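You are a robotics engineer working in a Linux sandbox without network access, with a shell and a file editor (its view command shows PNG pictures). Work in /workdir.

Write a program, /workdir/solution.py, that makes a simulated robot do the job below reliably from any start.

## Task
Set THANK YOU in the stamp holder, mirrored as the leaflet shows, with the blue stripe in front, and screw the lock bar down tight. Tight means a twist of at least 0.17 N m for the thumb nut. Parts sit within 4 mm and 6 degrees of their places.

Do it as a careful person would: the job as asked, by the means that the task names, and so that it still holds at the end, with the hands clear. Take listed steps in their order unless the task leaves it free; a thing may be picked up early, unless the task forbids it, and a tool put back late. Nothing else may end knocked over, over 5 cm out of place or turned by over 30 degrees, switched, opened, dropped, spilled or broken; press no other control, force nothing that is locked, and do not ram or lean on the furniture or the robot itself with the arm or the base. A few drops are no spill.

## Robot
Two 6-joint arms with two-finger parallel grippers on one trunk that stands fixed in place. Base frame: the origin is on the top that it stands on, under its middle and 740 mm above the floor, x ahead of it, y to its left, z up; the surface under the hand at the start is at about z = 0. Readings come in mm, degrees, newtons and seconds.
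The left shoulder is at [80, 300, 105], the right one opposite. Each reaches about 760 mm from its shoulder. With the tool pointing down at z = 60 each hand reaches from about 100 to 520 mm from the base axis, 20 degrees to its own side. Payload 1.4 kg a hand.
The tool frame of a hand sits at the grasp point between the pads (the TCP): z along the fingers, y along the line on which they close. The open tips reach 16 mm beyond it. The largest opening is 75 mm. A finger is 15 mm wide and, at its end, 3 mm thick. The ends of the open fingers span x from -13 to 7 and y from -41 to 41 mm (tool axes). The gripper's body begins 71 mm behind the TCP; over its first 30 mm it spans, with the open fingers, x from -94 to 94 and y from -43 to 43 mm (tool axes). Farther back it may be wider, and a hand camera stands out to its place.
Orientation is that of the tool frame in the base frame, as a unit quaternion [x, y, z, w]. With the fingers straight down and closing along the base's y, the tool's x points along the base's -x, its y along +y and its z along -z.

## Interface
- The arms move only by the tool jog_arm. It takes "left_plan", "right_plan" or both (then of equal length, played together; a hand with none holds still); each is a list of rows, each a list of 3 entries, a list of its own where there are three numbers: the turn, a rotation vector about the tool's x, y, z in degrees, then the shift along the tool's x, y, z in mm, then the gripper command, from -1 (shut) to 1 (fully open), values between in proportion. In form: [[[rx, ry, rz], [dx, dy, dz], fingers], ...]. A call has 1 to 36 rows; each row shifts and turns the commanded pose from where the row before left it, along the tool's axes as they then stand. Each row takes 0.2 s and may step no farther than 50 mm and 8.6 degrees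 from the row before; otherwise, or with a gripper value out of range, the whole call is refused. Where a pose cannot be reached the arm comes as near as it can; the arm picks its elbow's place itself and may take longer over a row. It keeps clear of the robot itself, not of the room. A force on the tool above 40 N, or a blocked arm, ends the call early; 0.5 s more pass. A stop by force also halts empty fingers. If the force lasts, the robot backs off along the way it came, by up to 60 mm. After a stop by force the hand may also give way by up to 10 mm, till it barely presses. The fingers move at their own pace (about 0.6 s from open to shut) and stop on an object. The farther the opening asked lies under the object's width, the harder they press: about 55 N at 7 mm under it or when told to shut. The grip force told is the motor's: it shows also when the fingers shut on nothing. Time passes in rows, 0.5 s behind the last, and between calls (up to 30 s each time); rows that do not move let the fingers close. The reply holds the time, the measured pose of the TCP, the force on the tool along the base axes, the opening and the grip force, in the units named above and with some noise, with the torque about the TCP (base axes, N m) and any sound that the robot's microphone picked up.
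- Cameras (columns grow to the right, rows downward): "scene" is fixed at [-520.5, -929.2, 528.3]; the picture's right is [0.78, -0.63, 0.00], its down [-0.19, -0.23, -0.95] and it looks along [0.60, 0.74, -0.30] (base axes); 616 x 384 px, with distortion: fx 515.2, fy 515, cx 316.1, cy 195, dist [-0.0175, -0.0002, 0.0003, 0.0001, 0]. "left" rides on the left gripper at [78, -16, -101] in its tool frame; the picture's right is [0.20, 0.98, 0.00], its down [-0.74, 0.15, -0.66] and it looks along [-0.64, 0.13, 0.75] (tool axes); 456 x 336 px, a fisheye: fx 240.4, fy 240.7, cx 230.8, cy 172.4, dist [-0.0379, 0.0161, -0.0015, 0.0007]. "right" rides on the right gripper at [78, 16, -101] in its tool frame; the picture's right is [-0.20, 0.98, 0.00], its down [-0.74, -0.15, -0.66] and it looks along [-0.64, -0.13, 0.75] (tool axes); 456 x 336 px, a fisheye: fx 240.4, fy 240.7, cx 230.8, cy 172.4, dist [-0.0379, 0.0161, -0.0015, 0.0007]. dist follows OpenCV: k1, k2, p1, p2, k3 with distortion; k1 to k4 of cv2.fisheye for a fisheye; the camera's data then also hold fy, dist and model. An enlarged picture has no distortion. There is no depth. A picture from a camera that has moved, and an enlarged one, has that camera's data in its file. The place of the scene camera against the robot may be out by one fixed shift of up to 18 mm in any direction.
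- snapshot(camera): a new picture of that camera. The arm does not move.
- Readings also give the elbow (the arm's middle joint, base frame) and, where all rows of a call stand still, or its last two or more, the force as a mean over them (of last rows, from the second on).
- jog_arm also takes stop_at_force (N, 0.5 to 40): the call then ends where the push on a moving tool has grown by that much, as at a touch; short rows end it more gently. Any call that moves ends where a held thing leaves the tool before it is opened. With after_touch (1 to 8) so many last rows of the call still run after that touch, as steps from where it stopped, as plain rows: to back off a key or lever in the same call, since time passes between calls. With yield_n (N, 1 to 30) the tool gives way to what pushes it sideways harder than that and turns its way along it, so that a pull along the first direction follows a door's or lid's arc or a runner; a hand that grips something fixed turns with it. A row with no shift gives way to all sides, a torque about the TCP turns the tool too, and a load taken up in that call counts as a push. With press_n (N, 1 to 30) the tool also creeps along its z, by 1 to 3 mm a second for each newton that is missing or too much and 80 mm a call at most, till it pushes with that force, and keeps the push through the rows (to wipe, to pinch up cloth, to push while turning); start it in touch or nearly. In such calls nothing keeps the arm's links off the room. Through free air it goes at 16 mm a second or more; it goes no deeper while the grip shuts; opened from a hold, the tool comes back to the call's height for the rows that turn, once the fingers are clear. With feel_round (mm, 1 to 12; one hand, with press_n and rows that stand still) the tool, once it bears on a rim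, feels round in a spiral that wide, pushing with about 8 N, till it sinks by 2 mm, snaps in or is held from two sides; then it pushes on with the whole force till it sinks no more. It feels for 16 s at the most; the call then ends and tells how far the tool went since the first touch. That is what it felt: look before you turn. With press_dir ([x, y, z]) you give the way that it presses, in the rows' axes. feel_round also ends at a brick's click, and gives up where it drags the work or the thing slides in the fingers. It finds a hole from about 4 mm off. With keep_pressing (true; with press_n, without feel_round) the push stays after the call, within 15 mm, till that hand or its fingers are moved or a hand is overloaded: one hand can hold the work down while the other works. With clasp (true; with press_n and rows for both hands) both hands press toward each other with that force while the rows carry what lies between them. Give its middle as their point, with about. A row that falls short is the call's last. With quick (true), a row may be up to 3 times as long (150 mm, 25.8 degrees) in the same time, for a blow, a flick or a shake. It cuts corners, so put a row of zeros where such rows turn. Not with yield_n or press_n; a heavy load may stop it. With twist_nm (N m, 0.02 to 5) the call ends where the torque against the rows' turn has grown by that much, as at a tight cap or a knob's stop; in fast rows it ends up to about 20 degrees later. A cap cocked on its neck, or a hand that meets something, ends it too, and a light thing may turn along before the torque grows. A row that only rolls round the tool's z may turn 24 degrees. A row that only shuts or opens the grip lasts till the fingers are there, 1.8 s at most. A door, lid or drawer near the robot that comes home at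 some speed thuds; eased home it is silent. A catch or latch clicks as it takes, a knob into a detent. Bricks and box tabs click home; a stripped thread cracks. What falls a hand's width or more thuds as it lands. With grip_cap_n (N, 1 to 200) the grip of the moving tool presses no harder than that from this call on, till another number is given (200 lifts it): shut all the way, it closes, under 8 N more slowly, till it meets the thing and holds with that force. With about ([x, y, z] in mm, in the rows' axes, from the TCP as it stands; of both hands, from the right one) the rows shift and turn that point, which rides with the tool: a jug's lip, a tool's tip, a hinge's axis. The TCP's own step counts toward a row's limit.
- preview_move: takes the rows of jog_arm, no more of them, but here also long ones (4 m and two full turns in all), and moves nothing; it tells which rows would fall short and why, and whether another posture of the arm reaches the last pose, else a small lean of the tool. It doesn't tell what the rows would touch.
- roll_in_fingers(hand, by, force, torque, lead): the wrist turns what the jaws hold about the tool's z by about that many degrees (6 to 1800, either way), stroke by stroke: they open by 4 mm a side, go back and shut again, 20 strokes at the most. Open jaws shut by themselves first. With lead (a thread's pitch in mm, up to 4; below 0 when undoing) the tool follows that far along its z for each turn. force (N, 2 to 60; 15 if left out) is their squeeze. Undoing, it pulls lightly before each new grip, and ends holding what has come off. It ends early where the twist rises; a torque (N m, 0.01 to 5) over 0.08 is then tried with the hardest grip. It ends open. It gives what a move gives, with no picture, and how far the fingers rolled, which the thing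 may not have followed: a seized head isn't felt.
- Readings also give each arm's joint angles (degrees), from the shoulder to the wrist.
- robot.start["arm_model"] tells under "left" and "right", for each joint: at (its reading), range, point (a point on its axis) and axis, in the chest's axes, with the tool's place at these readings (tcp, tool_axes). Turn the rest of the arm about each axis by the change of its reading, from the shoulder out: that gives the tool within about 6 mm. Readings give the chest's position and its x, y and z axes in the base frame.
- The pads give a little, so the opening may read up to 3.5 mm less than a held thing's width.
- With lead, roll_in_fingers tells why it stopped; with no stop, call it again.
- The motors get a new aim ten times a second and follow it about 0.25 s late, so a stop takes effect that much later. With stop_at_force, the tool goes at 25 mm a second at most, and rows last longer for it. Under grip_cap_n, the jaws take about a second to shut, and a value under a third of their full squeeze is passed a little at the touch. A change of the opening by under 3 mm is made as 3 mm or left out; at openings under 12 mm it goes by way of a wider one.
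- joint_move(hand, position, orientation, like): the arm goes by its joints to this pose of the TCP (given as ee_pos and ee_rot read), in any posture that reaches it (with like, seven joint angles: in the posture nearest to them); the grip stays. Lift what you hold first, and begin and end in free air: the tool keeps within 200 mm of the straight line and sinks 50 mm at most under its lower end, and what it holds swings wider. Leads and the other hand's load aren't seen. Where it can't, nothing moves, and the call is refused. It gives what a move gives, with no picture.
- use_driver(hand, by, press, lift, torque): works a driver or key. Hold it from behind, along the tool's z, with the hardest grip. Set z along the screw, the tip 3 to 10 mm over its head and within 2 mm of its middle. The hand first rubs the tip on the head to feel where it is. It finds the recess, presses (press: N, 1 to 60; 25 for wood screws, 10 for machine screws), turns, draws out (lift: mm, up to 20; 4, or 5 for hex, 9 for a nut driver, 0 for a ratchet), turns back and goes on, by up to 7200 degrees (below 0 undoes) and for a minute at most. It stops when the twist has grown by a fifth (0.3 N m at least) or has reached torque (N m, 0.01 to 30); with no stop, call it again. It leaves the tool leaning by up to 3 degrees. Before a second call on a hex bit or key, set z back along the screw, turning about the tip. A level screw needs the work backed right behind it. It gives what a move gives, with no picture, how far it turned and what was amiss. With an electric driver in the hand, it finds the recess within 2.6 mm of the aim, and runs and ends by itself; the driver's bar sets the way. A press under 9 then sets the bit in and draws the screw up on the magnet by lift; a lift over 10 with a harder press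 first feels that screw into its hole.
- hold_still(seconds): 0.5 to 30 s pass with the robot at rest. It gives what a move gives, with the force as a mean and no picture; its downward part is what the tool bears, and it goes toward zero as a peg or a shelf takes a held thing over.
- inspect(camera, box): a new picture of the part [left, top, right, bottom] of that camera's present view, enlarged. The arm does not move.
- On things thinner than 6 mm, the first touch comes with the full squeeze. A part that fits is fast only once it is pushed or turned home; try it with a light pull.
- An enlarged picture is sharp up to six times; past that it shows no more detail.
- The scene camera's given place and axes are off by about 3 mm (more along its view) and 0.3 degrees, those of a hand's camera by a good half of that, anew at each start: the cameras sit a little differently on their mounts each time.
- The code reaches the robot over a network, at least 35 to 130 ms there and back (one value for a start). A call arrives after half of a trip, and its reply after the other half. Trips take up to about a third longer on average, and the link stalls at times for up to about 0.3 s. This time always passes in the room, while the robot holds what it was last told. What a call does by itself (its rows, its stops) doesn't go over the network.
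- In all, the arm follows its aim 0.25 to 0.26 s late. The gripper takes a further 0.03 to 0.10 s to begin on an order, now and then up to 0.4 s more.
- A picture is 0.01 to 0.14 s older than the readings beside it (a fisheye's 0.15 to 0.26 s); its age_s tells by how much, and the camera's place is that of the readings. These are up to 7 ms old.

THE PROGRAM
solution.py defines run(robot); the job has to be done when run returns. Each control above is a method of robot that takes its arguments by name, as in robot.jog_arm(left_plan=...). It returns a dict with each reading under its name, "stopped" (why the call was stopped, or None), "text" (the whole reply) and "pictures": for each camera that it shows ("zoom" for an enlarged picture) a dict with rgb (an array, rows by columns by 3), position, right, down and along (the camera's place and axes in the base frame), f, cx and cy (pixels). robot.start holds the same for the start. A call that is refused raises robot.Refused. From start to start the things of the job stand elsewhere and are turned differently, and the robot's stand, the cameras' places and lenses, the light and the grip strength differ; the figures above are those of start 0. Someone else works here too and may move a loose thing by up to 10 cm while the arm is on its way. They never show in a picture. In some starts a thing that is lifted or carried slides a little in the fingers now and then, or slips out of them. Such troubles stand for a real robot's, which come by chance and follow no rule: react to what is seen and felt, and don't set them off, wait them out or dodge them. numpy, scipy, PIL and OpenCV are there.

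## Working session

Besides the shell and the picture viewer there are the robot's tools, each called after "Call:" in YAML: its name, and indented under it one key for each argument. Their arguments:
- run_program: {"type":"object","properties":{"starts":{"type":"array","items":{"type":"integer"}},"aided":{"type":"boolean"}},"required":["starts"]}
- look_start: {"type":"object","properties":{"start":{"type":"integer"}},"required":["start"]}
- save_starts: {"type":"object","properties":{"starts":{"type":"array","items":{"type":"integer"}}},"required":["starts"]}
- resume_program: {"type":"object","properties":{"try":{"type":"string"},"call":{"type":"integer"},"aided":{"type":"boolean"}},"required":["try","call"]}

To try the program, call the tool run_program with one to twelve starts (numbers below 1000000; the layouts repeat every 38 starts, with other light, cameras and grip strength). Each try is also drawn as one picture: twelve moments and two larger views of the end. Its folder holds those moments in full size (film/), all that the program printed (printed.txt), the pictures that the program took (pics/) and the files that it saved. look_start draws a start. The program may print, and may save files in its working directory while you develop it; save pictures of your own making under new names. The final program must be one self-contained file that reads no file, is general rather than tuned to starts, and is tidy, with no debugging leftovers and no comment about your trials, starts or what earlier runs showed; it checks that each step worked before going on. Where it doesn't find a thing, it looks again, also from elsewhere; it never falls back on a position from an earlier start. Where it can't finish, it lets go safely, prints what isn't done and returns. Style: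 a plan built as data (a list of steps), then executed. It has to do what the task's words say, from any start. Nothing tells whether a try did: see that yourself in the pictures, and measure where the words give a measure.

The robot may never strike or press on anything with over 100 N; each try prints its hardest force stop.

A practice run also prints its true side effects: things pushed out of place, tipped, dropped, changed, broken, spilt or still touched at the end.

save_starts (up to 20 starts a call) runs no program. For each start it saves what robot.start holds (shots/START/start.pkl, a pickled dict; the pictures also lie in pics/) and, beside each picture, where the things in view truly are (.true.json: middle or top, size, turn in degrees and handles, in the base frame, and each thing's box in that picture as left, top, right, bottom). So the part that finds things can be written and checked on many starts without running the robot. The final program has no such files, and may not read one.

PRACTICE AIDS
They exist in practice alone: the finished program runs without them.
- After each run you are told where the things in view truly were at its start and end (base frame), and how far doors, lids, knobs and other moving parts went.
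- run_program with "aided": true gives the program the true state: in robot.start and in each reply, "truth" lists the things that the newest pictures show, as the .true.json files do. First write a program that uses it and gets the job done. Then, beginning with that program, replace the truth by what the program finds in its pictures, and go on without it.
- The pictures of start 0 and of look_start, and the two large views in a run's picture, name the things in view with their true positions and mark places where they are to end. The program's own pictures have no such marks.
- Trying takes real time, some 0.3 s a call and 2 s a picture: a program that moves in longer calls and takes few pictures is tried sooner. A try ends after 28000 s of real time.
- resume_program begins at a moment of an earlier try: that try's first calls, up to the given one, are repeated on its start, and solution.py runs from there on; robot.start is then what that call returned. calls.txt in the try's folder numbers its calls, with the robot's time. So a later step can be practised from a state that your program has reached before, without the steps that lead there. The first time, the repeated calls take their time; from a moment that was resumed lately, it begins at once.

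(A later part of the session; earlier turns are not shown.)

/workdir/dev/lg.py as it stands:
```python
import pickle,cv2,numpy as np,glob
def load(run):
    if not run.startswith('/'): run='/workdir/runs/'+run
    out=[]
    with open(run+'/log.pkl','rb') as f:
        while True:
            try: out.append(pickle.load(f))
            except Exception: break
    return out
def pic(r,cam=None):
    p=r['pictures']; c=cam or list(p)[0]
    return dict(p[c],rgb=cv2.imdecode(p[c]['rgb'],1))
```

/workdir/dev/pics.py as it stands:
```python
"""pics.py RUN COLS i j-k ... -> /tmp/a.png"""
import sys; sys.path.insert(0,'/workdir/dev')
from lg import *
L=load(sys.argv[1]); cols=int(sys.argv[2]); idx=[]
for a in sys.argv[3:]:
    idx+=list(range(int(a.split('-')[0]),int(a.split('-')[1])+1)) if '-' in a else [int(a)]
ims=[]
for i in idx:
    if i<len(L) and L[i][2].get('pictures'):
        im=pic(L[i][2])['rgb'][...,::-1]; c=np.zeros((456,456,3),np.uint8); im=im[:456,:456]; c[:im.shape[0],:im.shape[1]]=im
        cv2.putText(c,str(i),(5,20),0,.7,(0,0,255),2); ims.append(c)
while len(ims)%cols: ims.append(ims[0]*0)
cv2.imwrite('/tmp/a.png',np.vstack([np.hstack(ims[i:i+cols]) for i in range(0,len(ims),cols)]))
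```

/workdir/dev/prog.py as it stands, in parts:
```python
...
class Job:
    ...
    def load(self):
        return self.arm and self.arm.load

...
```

View /workdir/runs/039_start14/film.png

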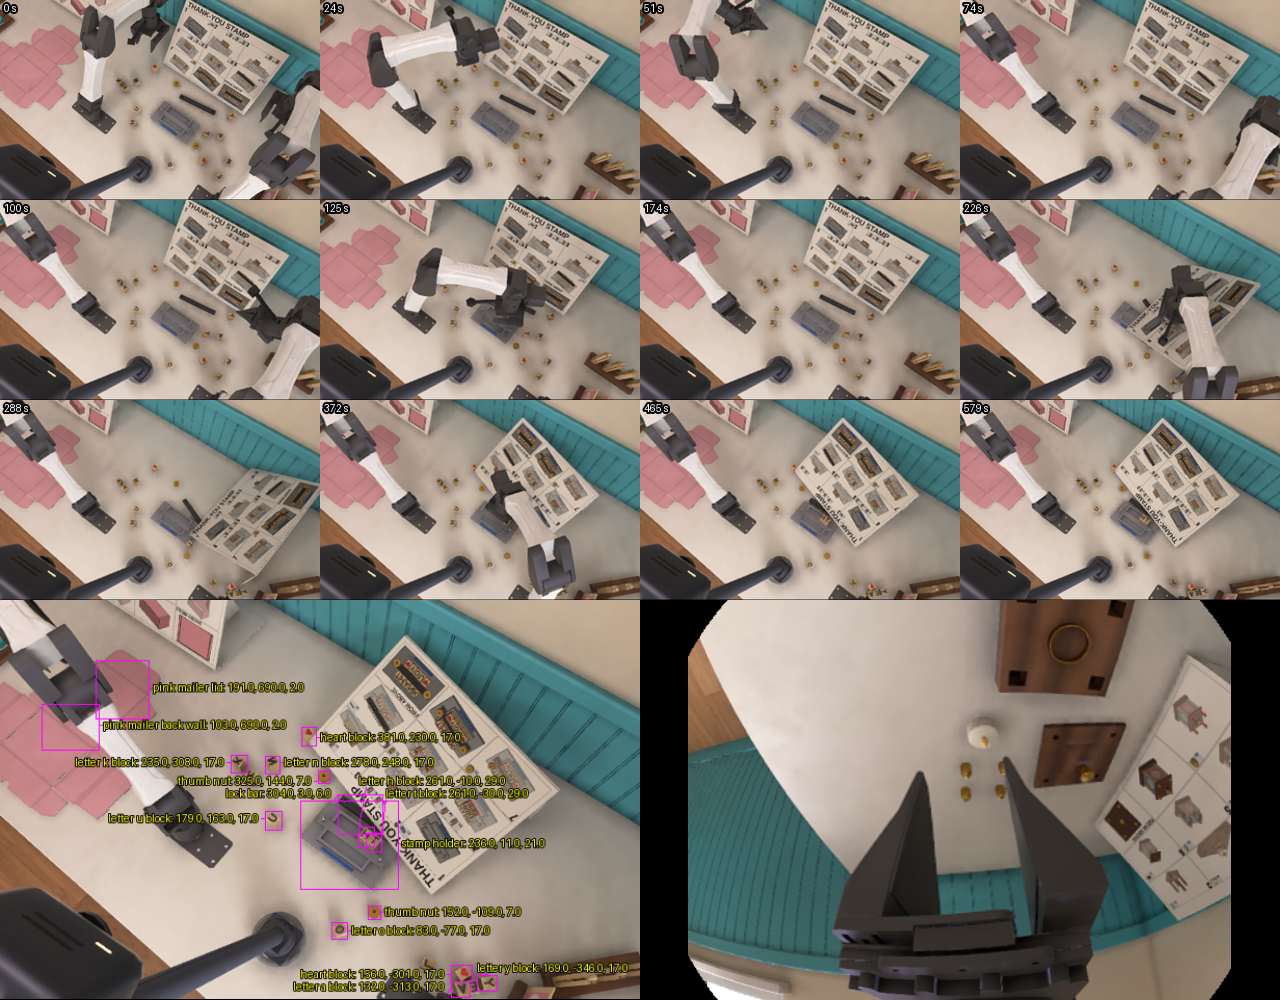

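```bash
cd /workdir; sed -n '/measure the arms/,/===== set H/p' runs/039_start14/out.txt | grep -v "  at \[" | cut -c1-260 | head -60; grep -n " holder (" runs/039_start14/out.txt | cut -c1-420 | head -2
```

```text
 117  116 ===== measure the arms against the holder
 121  124   holder 0.53 0.96 s3.3 [ 0.4  0.1  0.4  8.5 -0.1  2.7] 
 126  129   holder 0.53 0.96 s2.2 [ 0.3 -0.   0.1  2.9 -0.1  0.4] 
 131  137   holder 0.62 0.95 s1.9 [ 0.5  0.2  0.2 -0.7 -0.1  0.4] 
 138  152   holder 0.62 0.98 s2.0 [-0.1 -0.3 -0.2 -3.4  1.6  2.1] 
 143  157   holder 0.71 0.95 s2.0 [ 0.7  0.1  0.1  0.3  0.6 -0.3] 
 148  165   holder 0.58 0.96 s1.4 [ 0.   0.   0.2 -1.  -1.5  0.5] 
 148  165 ===== turn the blue stripe to the front
 148  165 ===== set T
 148  165 move T left turn 0 lean 10 sway 0 (259 -120 -160) -> (254 -32 -90) effort 0.0 last
   #157 jog_arm: the left forearm leant on something, up to 6 N
   #159 jog_arm: the left forearm leant on something, up to 14 N
 159  189   slid [-12.7   0.8   0.9   4.9  35.5 -50.3]
 160  189   measure 0.65 1.00 s1.6 [ 0.3 -0.9  1.6  1.  -0.3  1. ]
   #162 jog_arm: the left forearm leant on something, up to 20 N
   #163 jog_arm: the left forearm leant on something, up to 17 N | stopped in row 14 (left hand): the force on the tool passed its limit at 83 N (the readings are from after the stop); the commanded pose is now the measured one
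set T: stopped in row 14 (left hand): the force on the tool passed its limit at 83 N (the readings are from after the stop); the commanded pose is now the measured one
 163  201 RECOVER
 166  204 move T right turn 180 lean 10 sway 0 (254 -124 -158) -> (254 -32 -90) effort 0.0 last
   #173 jog_arm: stopped in row 25 (right hand): the force on the tool passed its limit at 46 N (the readings are from after the stop); the commanded pose is now the measured one
set T: stopped in row 25 (right hand): the force on the tool passed its limit at 46 N (the readings are from after the stop); the commanded pose is now the measured one
 173  221 RECOVER
 174  222 move T right turn 180 lean 0 sway 0 (254 -124 -158) -> (254 -32 -90) effort 1.2 last
 179  226   measure 0.10 1.00 s0.0 [-1.4  0.5  2.8 -5.3 -3.4  1.2]
 179  226 NOT THERE T
 179  226 SEARCH T [ 254.4 -124.1]
 235  278 move T right turn 180 lean 10 sway 0 (184 -94 168) -> (254 -32 -90) effort 0.0 last
   #241 jog_arm: stopped in row 25 (right hand): the force on the tool passed its limit at 46 N (the readings are from after the stop); the commanded pose is now the measured one
set T: stopped in row 25 (right hand): the force on the tool passed its limit at 46 N (the readings are from after the stop); the commanded pose is now the measured one
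 241  294 RECOVER
 242  296 move T right turn 180 lean 0 sway 0 (184 -94 168) -> (254 -32 -90) effort 1.6 last
   #245 jog_arm: stopped in row 10 (right hand): the arm was blocked (hand on something outside); the commanded pose is now the measured one
set T: stopped in row 10 (right hand): the arm was blocked (hand on something outside); the commanded pose is now the measured one
 245  299 RECOVER
 246  300 move T left turn 0 lean 0 sway 0 (184 -94 168) -> (254 -32 -90) effort 2.3 last
   #249 jog_arm: heard: thud
 256  319   measure 0.03 0.95 s0.0 [-1.3  0.4  0.9  5.2 -0.1  3.2]
 256  319 NOT THERE T
 256  319 SEARCH T [184.2 -93.7]
 260  319 move T right turn 180 lean 10 sway 0 (243 -199 -116) -> (254 -32 -90) effort 0.0 last
 271  344   slid [ 0.1  0.  -0.  -0.6 -1.  -1. ]
 272  344   measure 0.62 1.00 s2.0 [-0.2  1.2 -0.1 -0.8  0.2  0.2]
 276  356  took w23.0 [-0.4 -0.1  0.  -0.  -0.2 -1.1]
 278  359   load 0.63 0.73 s0.0 [-0.2  0.7 -0.2 -1.8  0.7 -0.3] [-0.   0.4 -0.1 -1.2  0.6  0.3]
 282  362   load 0.58 0.73 s0.0 [-0.8  0.2  0.5 -0.7 -0.2 -0.8] [-0.2  0.6 -0.  -1.4  0.5  0.1]
 283  362   holder 0.50 0.73 s2.1 [-0.1 -0.2 -0.3 -0.6 -0.6  0. ] 
 285  366   load 0.59 0.73 s0.0 [-0.5  0.1  0.3 -0.4 -0.1 -0.4] [-0.2  0.7  0.  -1.1  0.6  0.4]
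 286  366   holder 0.51 0.73 s1.7 [ 0.  -0.2 -0.2 -0.3 -0.2  0.2] 
 293  385   holder 0.51 0.84 s1.4 [-0.  -0.2 -0.2  0.1 -0.2  0.1] 
 294  385  blocks T 40.6 t[41 22 29 y0 t0]
 294  385 ===== set H
```

```bash
cd /workdir/dev; python - <<'E'
from exact import *
import prog as P
L=load('039_start14')
for i in range(148,174):
    n,k,r=L[i][:3]
    if n in('jog_arm','joint_move'):
        h='left' if k.get('left_plan') or k.get('hand')=='left' else 'right'
        print(i,n,h,len(k.get(h+'_plan',[])),round(r['clock']),r[h+'_ee_pos'],r[h+'_force'],r[h+'_joint angles'],r[h+'_elbow'])
    else: print(i,n)
print([ (t['name'],t['centre'],t.get('size')) for t in L[0][2]['truth'] if 'leaf' in t['name'] or 'sheet' in t['name']])
E
python pics.py 039_start14 3 116 147 158 160 177 178; grep -n "holder (" ../runs/039_start14/out.txt | cut -c1-500 | head -1
```

```text
148 inspect
149 joint_move right 0 166 [238.4, 10.0, 97.4] [0.9, 1.8, 0.6] [66.2, 23.1, 0.0, 83.0, 74.1, 89.6, -63.6] [109.9, -187.2, 348.1]
150 preview_move
151 jog_arm right 36 174 [117.6, -675.0, 220.9] [-0.3, 3.6, -1.8] [-80.6, 24.0, 0.0, 52.1, 86.8, 91.6, -0.1] [81.0, -425.9, 345.9]
152 jog_arm right 4 175 [121.7, -675.3, 204.7] [-0.5, 0.2, -0.9] [-80.5, 24.5, 0.0, 55.2, 85.1, 90.4, 0.2] [81.0, -427.9, 345.1]
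153 jog_arm right 1 176 [122.1, -675.2, 204.9] [0.0, -0.4, -0.9] [-80.4, 24.4, 0.0, 55.2, 85.1, 90.5, 0.2] [81.0, -427.0, 344.9]
154 joint_move left 0 177 [117.6, 678.9, 205.2] [1.5, 0.5, -0.2] [-81.0, 25.2, 0.0, 54.0, 85.4, 90.9, -0.2] [80.9, 431.1, 344.1]
155 preview_move
156 jog_arm left 36 185 [325.7, -104.7, 119.2] [-2.2, 3.0, -0.3] [59.1, 45.6, 0.0, 41.6, 84.6, 81.9, -87.8] [167.0, 121.1, 290.0]
157 jog_arm left 5 186 [275.1, -149.1, 121.6] [1.1, -0.8, 1.1] [66.5, 46.4, 0.0, 40.1, 83.4, 81.2, -93.2] [144.0, 106.0, 286.9]
158 inspect
159 jog_arm left 9 189 [280.8, -166.0, 114.9] [1.2, -0.8, 2.9] [66.6, 42.7, 0.0, 49.5, 71.6, 81.2, -91.1] [139.1, 117.1, 298.9]
160 inspect
161 preview_move
162 jog_arm left 36 197 [274.2, -165.4, 112.6] [-0.7, 3.7, 0.3] [67.1, 42.2, 0.0, 50.6, 71.2, 80.6, -89.0] [136.8, 117.9, 301.0]
163 jog_arm left 26 201 [261.5, -153.8, 62.2] [-0.7, -0.3, 0.8] [68.1, 45.1, 0.0, 55.7, 70.3, 81.0, -89.3] [136.9, 108.0, 291.0]
164 hold_still
165 joint_move left 0 202 [261.6, -154.2, 62.6] [0.0, -0.7, 0.6] [68.1, 45.1, 0.0, 55.6, 70.3, 81.0, -89.3] [136.9, 108.0, 291.0]
166 jog_arm left 7 204 [259.9, -153.1, 96.2] [-0.9, 0.3, 0.7] [68.2, 45.3, 0.0, 47.6, 77.7, 81.0, -89.4] [136.9, 107.0, 290.9]
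167 joint_move left 0 205 [261.2, -152.6, 96.7] [0.8, 0.3, 0.6] [68.1, 45.3, 0.0, 47.6, 77.7, 81.1, -89.4] [136.9, 107.0, 290.9]
168 preview_move
169 jog_arm left 36 214 [121.9, 677.4, 200.8] [0.4, 3.2, 2.3] [-80.7, 25.7, 0.0, 54.3, 85.6, 90.0, 0.2] [81.9, 433.0, 343.2]
170 jog_arm left 3 215 [122.9, 677.1, 200.1] [0.1, 3.0, 1.4] [-80.6, 25.7, 0.0, 54.5, 85.6, 89.8, 0.2] [81.9, 433.0, 343.2]
171 joint_move right 0 216 [121.1, -675.1, 205.3] [-0.8, 1.5, -1.8] [-80.6, 24.4, 0.0, 55.2, 85.1, 90.5, 0.2] [81.0, -426.9, 344.9]
172 preview_move
173 jog_arm right 27 221 [275.6, -85.5, 204.9] [-0.4, -1.9, -0.7] [41.1, -9.8, 0.0, 98.0, 61.6, 88.8, 21.9] [41.0, -316.1, 365.0]
[]
```

View /tmp/a.png

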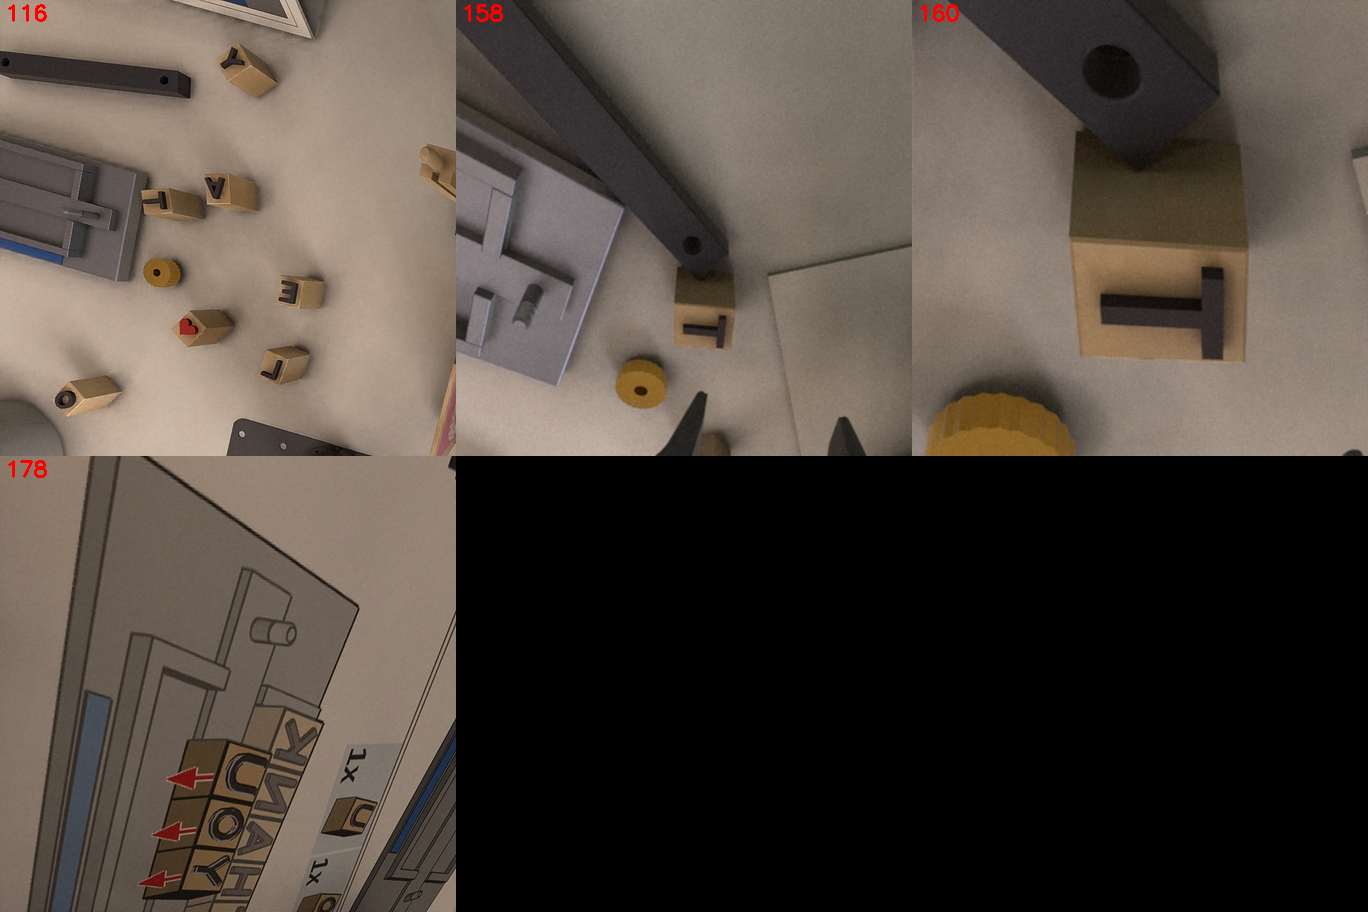

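```bash
cd /workdir; ls runs/039_start14/film; cat dev/chartv.py; grep -n "holder (" runs/039_start14/out.txt | cut -c1-500 | head -1; python - <<'E'
import json
T=json.load(open('/workdir/shots/14/pics/000_scene.true.json'))
print(type(T)); 
for t in (T if isinstance(T,list) else T.get('things',T)): 
    if 'block' not in t['name']: print({k:v for k,v in t.items() if k in('name','centre','size','yaw')})
E
```

```text
00_0s.png
01_24s.png
02_51s.png
03_74s.png
04_100s.png
05_125s.png
06_174s.png
07_226s.png
08_288s.png
09_372s.png
10_465s.png
11_579s.png
import sys; sys.path.insert(0,'/workdir/dev')
from lg import *; from rep import dec
import prog as P, pickle
class Stop(BaseException): pass
def surveyed(run):
    """replays the survey; zooms are taken from the log in order, whatever is asked"""
    L=load(run)
    class F:
        class Refused(Exception): pass
        start=dec(L[0][2]); n=0
        def __getattr__(s,name):
            def f(**k):
                if name=='inspect':
                    c=[i for i in range(s.n+1,s.n+9) if all(L[j][0]=='inspect' for j in range(s.n+1,i+1))]
                    c=[i for i in range(s.n-8,s.n+9) if i>0 and L[i][0]=='inspect' and all(L[j][0]=='inspect' for j in range(min(i,s.n+1),max(i,s.n+1)))]
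                    if not c: raise Stop()
                    i=min(c,key=lambda i:abs(np.array(L[i][1]['box'])-k['box']).sum()); return dec(L[i][2])
                s.n+=1
                while L[s.n][0]=='inspect': s.n+=1
                assert L[s.n][0]==name,(s.n,name,L[s.n][0])
                return dec(L[s.n][2])
            return f
    R=F(); j=P.Job(R); z=P.Arm.zoom
    def zoom(a,p):
        try: return z(a,p)
        except Stop: return None
    P.Arm.zoom=zoom; C=P.Chart; keep={}
    def chart(v,l): keep['v']=v; keep['l']=l; return C(v,l)
    P.Chart=chart; j.unfold(); j.survey(); P.Chart=C; P.Arm.zoom=z
    return j,keep['v'],keep['l']
def draw(j,ch=None,k=5):
    h=(ch or j.table.chart).heights
    im=cv2.applyColorMap(np.clip(h/200*255,0,255).astype(np.uint8),cv2.COLORMAP_JET)
    im=cv2.resize(im,None,fx=k,fy=k,interpolation=cv2.INTER_NEAREST)
    px=lambda p:tuple((((p[:2]-P.Chart.origin)/10+.5)*k).astype(int)[::-1].tolist())
    for t in j.table.loose+[P.Thing(P.HOLDER,j.holder)]:
        cv2.polylines(im,[np.array([px(p) for p in P.bounds(t.shape,t.place)[[0,2,6,4]]])],True,(255,255,255),1)
    for x in range(0,700,100): cv2.line(im,px(np.array([x,-900])),px(np.array([x,900])),(0,0,0),1)
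    return np.ascontiguousarray(im[::-1,::-1][int(12*k):-int(10*k)])
if __name__=='__main__':
    cv2.imwrite('/tmp/a.png',np.vstack([draw(surveyed(r)[0]) for r in sys.argv[1:]]))
<class 'dict'>
{'name': 'stamp holder', 'centre': [236.0, 10.0, 21.0], 'size': [180.0, 97.0, 42.0], 'yaw': -90.0}
{'name': 'lock bar', 'centre': [355.0, -20.0, 6.0], 'size': [164.0, 18.0, 12.0], 'yaw': -81.0}
{'name': 'thumb nut', 'centre': [381.0, 108.0, 7.0], 'size': [25.0, 25.0, 13.0], 'yaw': 144.0}
{'name': 'thumb nut', 'centre': [206.0, -115.0, 7.0], 'size': [25.0, 25.0, 13.0], 'yaw': 63.0}
{'name': 'lantern post', 'centre': [335.0, -383.0, 80.0], 'size': [18.0, 18.0, 149.0], 'yaw': 90.0}
{'name': 'lantern post', 'centre': [335.0, -431.0, 80.0], 'size': [18.0, 18.0, 149.0], 'yaw': 90.0}
```

```bash
cd /workdir && wc -l dev/parts/*.py
```

```text
   190 dev/parts/10_geometry.py
   256 dev/parts/20_view.py
   208 dev/parts/30_shapes.py
   221 dev/parts/40_find.py
    88 dev/parts/50_calibration.py
   249 dev/parts/60_arm.py
   121 dev/parts/70_table.py
   178 dev/parts/75_plan.py
   221 dev/parts/80_look.py
   581 dev/parts/85_job.py
    52 dev/parts/90_run.py
  2365 total
```

```bash
cd /workdir && cat dev/parts/10_geometry.py dev/parts/60_arm.py
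```

```text
"""Set THANK YOU in the stamp holder and screw the lock bar down.

Lengths are in mm and angles in degrees; a pose is a 4 x 4 matrix.
"""
import contextlib
import functools
import itertools
import re
from dataclasses import dataclass

import cv2
import numpy as np
from scipy import ndimage
from scipy.linalg import block_diag
from scipy.spatial.transform import Rotation


class Trouble(Exception):
    """A step did not work."""


# ---------------------------------------------------------------- geometry

def rot_x(angle):
    c, s = np.cos(np.radians(angle)), np.sin(np.radians(angle))
    return np.array([[1, 0, 0], [0, c, -s], [0, s, c]])


def rot_y(angle):
    c, s = np.cos(np.radians(angle)), np.sin(np.radians(angle))
    return np.array([[c, 0, s], [0, 1, 0], [-s, 0, c]])


def rot_z(angle):
    c, s = np.cos(np.radians(angle)), np.sin(np.radians(angle))
    return np.array([[c, -s, 0], [s, c, 0], [0, 0, 1]])


def pose(rotation=None, position=(0, 0, 0)):
    result = np.eye(4)
    if rotation is not None:
        result[:3, :3] = rotation
    result[:3, 3] = position
    return result


def shift(x=0.0, y=0.0, z=0.0):
    return pose(None, (x, y, z))


def flat(x, y, yaw, z=0.0):
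    return pose(rot_z(yaw), (x, y, z))


def inv(a):
    return pose(a[:3, :3].T, -a[:3, :3].T @ a[:3, 3])


def apply(a, points):
    return np.asarray(points, float) @ a[:3, :3].T + a[:3, 3]


def from_vector(v):
    """Pose from a rotation vector followed by a shift."""
    return pose(cv2.Rodrigues(np.radians(np.array(v[:3], float)))[0], v[3:6])


def to_vector(a):
    return np.r_[np.degrees(Rotation.from_matrix(a[:3, :3]).as_rotvec()), a[:3, 3]]


def blend(a, b, share):
    turn = to_vector(inv(a) @ b)[:3] * share
    return pose(a[:3, :3] @ from_vector(np.r_[turn, 0, 0, 0])[:3, :3], a[:3, 3] + share * (b[:3, 3] - a[:3, 3]))


def yaw_of(a):
    return np.degrees(np.arctan2(a[1, 0] - a[0, 1], a[0, 0] + a[1, 1]))


def tilt_of(a):
    return np.degrees(np.arccos(np.clip(a[2, 2], -1, 1)))


def wrap(angle, period=360.0):
    return (angle + period / 2) % period - period / 2


def norm(v, axis=None):
    return np.linalg.norm(v, axis=axis)


def apart(a, b):
    """Distance of two poses along the table."""
    return norm(a[:2, 3] - b[:2, 3])


def corners(low, high):
    return np.array(list(itertools.product(*zip(low, high))), float)


def bounds(shape, place, margin=0.0):
    return apply(place, corners(np.array(shape.low) - margin, np.array(shape.high) + margin))


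def jacobian(function, x, step=1e-3):
    value = function(x)
    return value, np.array([(function(x + step * unit) - value) / step for unit in np.eye(len(x))]).T


# -------------------------------------------------------------- kinematics

SIDES = {"left": 1, "right": -1}
UPPER_ARM, FOREARM, FOREARM_BEND, WRIST = 264.0, 252.24, 13.76, 74.0
TOOL = np.array([44.0, 0.0, 166.4])
SHOULDER = np.array([20.0, 0.0, 105.0])
JOINT_LOW = np.array([-148, -88, 2, -88, 2, -118.0])
JOINT_HIGH = np.array([173, 118, 175, 88, 178, 118.0])


def arm_foot(side):
    return np.array([60.0, 300.0 * side, 0.0])


def forward(side, q):
    swing, pitch = rot_z(-side * q[0]), rot_y(q[1] + q[2] + q[3])
    wrist = (SHOULDER + UPPER_ARM * rot_y(q[1])[:, 2] + FOREARM * rot_y(q[1] + q[2] - FOREARM_BEND)[:, 2]
             + WRIST * pitch[:, 2])
    rotation = swing @ pitch @ rot_x(-side * (q[4] - 90)) @ rot_z(-side * q[5])
    return pose(rotation, arm_foot(side) + swing @ wrist + rotation @ TOOL)


def inverse(side, tool):
    """Joint angles for a tool pose, or None beyond the arm's length."""
    wrist = tool[:3, 3] - tool[:3, :3] @ TOOL - arm_foot(side)
    swing = np.degrees(np.arctan2(wrist[1], wrist[0]))
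    m = rot_z(-swing) @ tool[:3, :3]
    sideways = -np.degrees(np.arcsin(np.clip(m[1, 2], -1, 1)))
    pitch = np.degrees(np.arctan2(m[0, 2], m[2, 2])) % 360
    roll = np.degrees(np.arctan2(m[1, 0], m[1, 1]))
    x, _, z = rot_z(-swing) @ wrist - SHOULDER - WRIST * rot_y(pitch)[:, 2]
    cosine = (x * x + z * z - UPPER_ARM ** 2 - FOREARM ** 2) / (2 * UPPER_ARM * FOREARM)
    if abs(cosine) > 1:
        return None
    bend = np.arccos(cosine)
    shoulder = np.degrees(np.arctan2(x, z) - np.arctan2(FOREARM * np.sin(bend), UPPER_ARM + FOREARM * cosine))
    elbow = np.degrees(bend) + FOREARM_BEND
    return np.array([-side * swing, shoulder, elbow, pitch - shoulder - elbow, 90 - side * sideways, -side * roll])


def joint_room(q):
    """How far the joint nearest to its end is from it."""
    return -99.0 if q is None else min((q - JOINT_LOW).min(), (JOINT_HIGH - q).min())


# Balls (middle and radius) round the left hand and its camera, in the tool's axes.
HAND_BALLS = np.array([(-4, 0, 4, 15), (-6, 0, -40, 26), (-38, 0, -85, 44), (-63, 0, -81, 46), (-6, 35, -82, 14),
                       (0, -37, -76, 7), (90, -20, -122, 12), (78, -17, -109, 16)])
WRIST_RADIUS, ARM_RADIUS = 56, 42
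# Rods (both ends and radius) round the left half of the trunk: the camera's pole, foot and head, and an arm's base.
TRUNK_RODS = np.array([(17, 0, 59, -145, 0, 460, 19), (-1, 0, 0, -1, 0, 39, 46), (-39, 0, 434, -39, 68, 434, 24),
                       (60, 300, 0, 60, 300, 92, 42), (60, 229, 34, 60, 371, 34, 40)])
PARKED = np.array([-80, 25, 55, 85, 90, 0.0])       # the joint angles of an arm that waits


def upper_arm(side, q):
    """Shoulder and elbow."""
    swing = rot_z(-side * q[0])
    shoulder = arm_foot(side) + swing @ SHOULDER
    return shoulder, shoulder + UPPER_ARM * swing @ rot_y(q[1])[:, 2]


PARKED_RODS = {side: np.r_[np.hstack(upper_arm(side, PARKED)), ARM_RADIUS] for side in SIDES.values()}


def gap_to_robot(side, q):
    """About how far a hand is from where the robot will not let it go: the trunk and the upper arms."""
    tool, (shoulder, elbow) = forward(side, q), upper_arm(side, q)
    wrist = elbow + FOREARM * rot_z(-side * q[0]) @ rot_y(q[1] + q[2] - FOREARM_BEND)[:, 2]
    balls = np.vstack([apply(tool, HAND_BALLS[:, :3] * (1, side, 1)), wrist])
    balls[:, 2] = np.maximum(balls[:, 2], 35)
    rods = np.vstack([TRUNK_RODS, TRUNK_RODS * (1, -1, 1, 1, -1, 1, 1), np.r_[shoulder, elbow, ARM_RADIUS], PARKED_RODS[-side]])
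    offsets, runs = balls[:, None] - rods[:, :3], rods[:, 3:6] - rods[:, :3]
    along = np.clip((offsets * runs).sum(2) / (runs * runs).sum(1), 0, 1)
    return (norm(offsets - along[..., None] * runs, 2) - rods[:, 6] - np.r_[HAND_BALLS[:, 3], WRIST_RADIUS][:, None]).min()


def tool_down(x, y, z, yaw, lean=0.0):
    """Fingers down, the camera looking along yaw; lean tips the fingers that way."""
    return pose(rot_z(yaw) @ rot_y(180 - lean), (x, y, z))
# --------------------------------------------------------------------- arm

DRAG = np.array([.65, .9, .85, .85, .65, .9])          # a moving joint trails its aim by this much
BREAKAWAY = np.array([1.1, 1.9, -1.3, 1.2, -1.3, 1.1])  # a short push of this size just frees it
ALL_JOINTS, WRIST_JOINTS = np.ones(6), np.array([0, 0, 0, 1, 1, 1])
SAG = np.array([0, .2, .2, 0, 0, 0])                   # a joint at rest lies this much past its aim
WIND_UP = np.array([.13, .07, .03, .08, .18, .15])     # the motor's turn against its link, per degree of lead
BACKLASH, TAUT = 0.13, 0.45                            # of the first joint, and the lead that takes it up
ROW_SHIFT, ROW_TURN, CALL_ROWS = 48.0, 8.3, 36
FULL_OPENING = 75.0


class Interrupted(Trouble):
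    """The robot ended a move early."""


class Blocked(Trouble):
    """The arm cannot get there."""


def row_share(a, b):
    """The step between two poses, as a share of the longest row."""
    step = to_vector(inv(a) @ b)
    return max(norm(step[:3]) / ROW_TURN, norm(step[3:]) / ROW_SHIFT)


class Arm:
    """One arm: where it truly is, moves that allow for its friction, and its camera."""

    def __init__(self, robot, name, calibration):
        self.robot, self.name, self.side, self.calibration = robot, name, SIDES[name], calibration
        self.lens = robot.start["pictures"][name]
        self.q = np.delete(robot.start["arm_model"][name]["at"], 2)
        self.mount = inv(forward(self.side, self.q)) @ camera_pose(self.lens)
        self.aim, self.phase = None, 1
        self.opening, self.load = FULL_OPENING, None
        self.read(robot.start)

    # Where it is

    def read(self, reply):
        q = np.delete(reply[self.name + "_joint angles"], 2)
        position, slope = jacobian(lambda v: forward(self.side, v)[:3, 3], q)
        self.note(q + slope.T @ np.linalg.solve(slope @ slope.T + np.eye(3), reply[self.name + "_ee_pos"] - position))
        self.width = reply[self.name + "_gripper_width"]
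        self.reply = reply

    def note(self, motors):
        """The links' angles follow from the motors' and from how hard these push."""
        self.lead = np.zeros(6) if self.aim is None else inverse(self.side, self.aim) + SAG - motors
        q = motors - WIND_UP * np.clip(self.lead, -4, 4)
        q[0] -= BACKLASH * np.tanh(self.lead[0] / .08)
        self.calibration.moved(self.side, np.where(abs(q - self.q) > .05, q - self.q, 0))
        self.q = q

    def tool_at(self, q):
        return true_tool(self.side, q, self.calibration.error(self.side))

    @property
    def tool(self):
        return self.tool_at(self.q)

    def joints_for(self, tool):
        """The readings at which the tool truly has this pose, or None."""
        error = self.calibration.error(self.side)
        q = inverse(self.side, inv(stand_of(self.side, error)) @ tool)
        return None if q is None else q - joint_error(q, error)

    def room(self, tool):
        return joint_room(self.joints_for(tool))

    def joints_near(self, tool):
        """Readings for this place of the tool, with the fingers tipped outward as far as the wrist needs."""
        radial = tool[:2, 3] - arm_foot(self.side)[:2]
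        swing = rot_z(np.degrees(np.arctan2(radial[1], radial[0])))
        for lean in range(0, 60, 2):
            q = self.joints_for(pose(swing @ rot_y(-lean) @ swing.T @ tool[:3, :3], tool[:3, 3]))
            if q is not None and joint_room(np.r_[q[:5], 0]) > 1.5:
                return np.clip(q, JOINT_LOW + 1, JOINT_HIGH - 1)
        raise Blocked("out of reach")

    def raised(self, tool, height, ahead=-np.inf):
        """Readings for the tool at least this high and this far ahead."""
        return self.joints_near(shift(max(ahead - tool[0, 3], 0), 0, max(height - tool[2, 3], 0)) @ tool)

    # Commands

    def find_aim(self):
        """Make the commanded pose known by commanding the present one."""
        self.aim = forward(self.side, np.clip(self.q - SAG, JOINT_LOW + .5, JOINT_HIGH - .5))
        self.read(self.robot.joint_move(hand=self.name, position=self.aim[:3, 3].tolist(),
                                        orientation=Rotation.from_matrix(self.aim[:3, :3]).as_quat().tolist()))

    def plan(self, rows):
        grip = float(np.clip(2 * self.opening / FULL_OPENING - 1, -1, 1))
        return {self.name + "_plan": [[list(map(float, row[:3])), list(map(float, row[3:])), grip] for row in rows]}

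    def jog(self, rows, **options):
        self.read(self.robot.jog_arm(**self.plan(rows), **options))
        if self.reply["stopped"] or "out of reach" in self.reply["text"]:
            self.aim = None
            raise Interrupted(self.reply["stopped"] or "out of reach")

    def passable(self, path):
        """Ask the robot through how many of these joint angles the arm could go before it meets the rest of it."""
        poses = [forward(self.side, np.clip(q, JOINT_LOW + .2, JOINT_HIGH - .2)) for q in path]
        rows = [to_vector(inv(a) @ b) for a, b in zip([self.aim] + poses, poses)]
        meeting = re.search(r"row (\d+): the arm would meet", self.robot.preview_move(**self.plan(rows))["text"])
        return int(meeting[1]) - 1 if meeting else len(path)

    def send(self, aims, **options):
        """Command these joint angles, one row each."""
        if self.aim is None:
            self.find_aim()
        rows = []
        for q in aims:
            start, end = self.aim, forward(self.side, np.clip(q, JOINT_LOW + .2, JOINT_HIGH - .2))
            count = int(row_share(start, end)) + 1
            for k in range(count):
                rows.append(np.round(to_vector(inv(self.aim) @ blend(start, end, (k + 1) / count)), 1))
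                self.aim = self.aim @ from_vector(rows[-1])
        for k in range(0, len(rows), CALL_ROWS):
            self.jog(rows[k:k + CALL_ROWS], **options)

    def follow(self, path, speed=0.8):
        """Pass through these joint angles, leading each joint by its drag."""
        points = [self.q]
        for q in path:
            start = points[-1]
            length = sum(row_share(forward(self.side, start + (q - start) * k / 4),
                                   forward(self.side, start + (q - start) * (k + 1) / 4)) for k in range(4))
            points += list(np.linspace(start, q, int(length / speed) + 2)[1:])
        aims, way = self.leading(points)
        self.send(aims + [aims[-1]] * 2 + [self.resting(points[-1], way[0])])
        self.tauten()

    def drag(self, path):
        """Pass through these joint angles, one row each, and keep on pulling."""
        aims, _ = self.leading([self.q] + path)
        self.send(aims + [aims[-1]] * 3)

    @staticmethod
    def leading(points):
        aims, way = [], np.zeros(6)
        for before, q in zip(points, points[1:]):
            way = np.where(abs(q - before) > .03, np.sign(q - before), way)
            aims.append(q - SAG + way * DRAG)
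        return aims, way

    def resting(self, q, way=0):
        """The aim that leaves the joints at rest there, with the first one's backlash taken up."""
        return q - SAG + np.eye(6)[0] * np.copysign(TAUT, way or self.lead[0])

    def tauten(self):
        if abs(self.lead[0]) < .12:
            self.send([self.resting(self.q)])

    def line_to(self, start, end):
        """Joint angles along a straight line of the tool, or None where it leaves the arm's reach."""
        count = int(2 * row_share(start, end)) + 1
        path = [self.joints_for(blend(start, end, (k + 1) / count)) for k in range(count)]
        return None if min(map(joint_room, path)) < 0 else path

    def slide(self, *poses, speed=0.8):
        lines = [self.line_to(a, b) for a, b in zip((self.tool,) + poses, poses)]
        if None in lines:
            raise Trouble("out of reach")
        self.follow(sum(lines, []), speed)

    def jiggle(self, path, joints=ALL_JOINTS, first=1.25, fading=7):
        """Pass through these joint angles with short pushes to and fro, which undo the friction and die away."""
        sizes = [1.05] * (len(path) - 1) + list(np.linspace(first, .7, fading))
        aims = []
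        for k, size in enumerate(sizes):
            q = path[min(k, len(path) - 1)] - SAG
            self.phase = -self.phase
            aims += [q + self.phase * size * joints * BREAKAWAY, q]
        self.send(aims + [self.resting(path[-1], 1)])
        self.tauten()

    def can_jiggle(self, tool):
        """Whether the rest of the robot leaves room for that at this pose of the tool."""
        return self.passable([self.joints_near(tool) + size * BREAKAWAY for size in (1.4, -1.4)]) == 2

    def ease(self, *poses, step=2.5, **options):
        """Move the tool slowly and exactly along straight lines; it gives way to what it meets."""
        path = []
        for start, end in zip((self.tool,) + poses, poses):
            count = int(norm(end[:3, 3] - start[:3, 3]) / step) + 1
            path += [self.joints_for(blend(start, end, (k + 1) / count)) for k in range(count)]
        if min(map(joint_room, path)) < 0:
            raise Trouble("out of reach")
        self.jiggle(path, **options)

    def miss(self, target, held=np.eye(4), q=None):
        """Turn and shift from a target to what rides on the tool, in the target's axes."""
        return to_vector(inv(target) @ self.tool_at(self.q if q is None else q) @ held)

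    def settle(self, target, held, tolerance, rounds=6):
        """Bring what rides on the tool to a target; by the wrist alone where that will do, as it is finer."""
        for _ in range(rounds):
            miss, slope = jacobian(lambda q: self.miss(target, held, q) / tolerance, self.q)
            if abs(miss).max() < 1:
                return True
            change = -np.linalg.pinv(slope * WRIST_JOINTS) @ miss
            if abs(miss + slope @ change).max() < .8 and joint_room(self.q + change) > 1:
                self.jiggle([self.q + change], WRIST_JOINTS)
            else:
                self.ease(target @ inv(held), step=6)
        return abs(self.miss(target, held) / tolerance).max() < 1

    def grip(self, opening, **options):
        self.opening = opening
        self.jog([np.zeros(6)] * 2, **options)

    # Its camera

    def view_of(self, picture):
        self.note(inverse(self.side, camera_pose(picture) @ inv(self.mount)))
        side, q, mount = self.side, self.q, self.mount

        def camera(state=None):
            error = (self.calibration.mean if state is None else state)[Calibration.part(side)]
            return true_tool(side, q, error) @ mount @ from_vector(error[MOUNT])

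        return View(picture, camera, inv(self.camera_on_tool), self.width)

    @property
    def camera_on_tool(self):
        return self.mount @ from_vector(self.calibration.error(self.side)[MOUNT])

    def snapshot(self):
        return self.view_of(self.robot.snapshot(camera=self.name)["pictures"][self.name])

    def zoom_box(self, points, tool=None):
        """The part of the camera's picture that shows these points, or None."""
        local = apply(inv((self.tool if tool is None else tool) @ self.camera_on_tool), points)
        pixels = project(self.lens, local)
        size = np.array(self.lens["rgb"].shape[1::-1])
        low, high = np.clip(pixels.min(0), 0, size), np.clip(pixels.max(0), 0, size)
        if (high - low).min() < 10 or local[:, 2].max() < 0:
            return None
        return [int(v) for v in np.r_[low, high]]

    def zoom(self, points):
        box = self.zoom_box(points)
        if box is None:
            return None
        return self.view_of(self.robot.inspect(camera=self.name, box=box)["pictures"]["zoom"])
```

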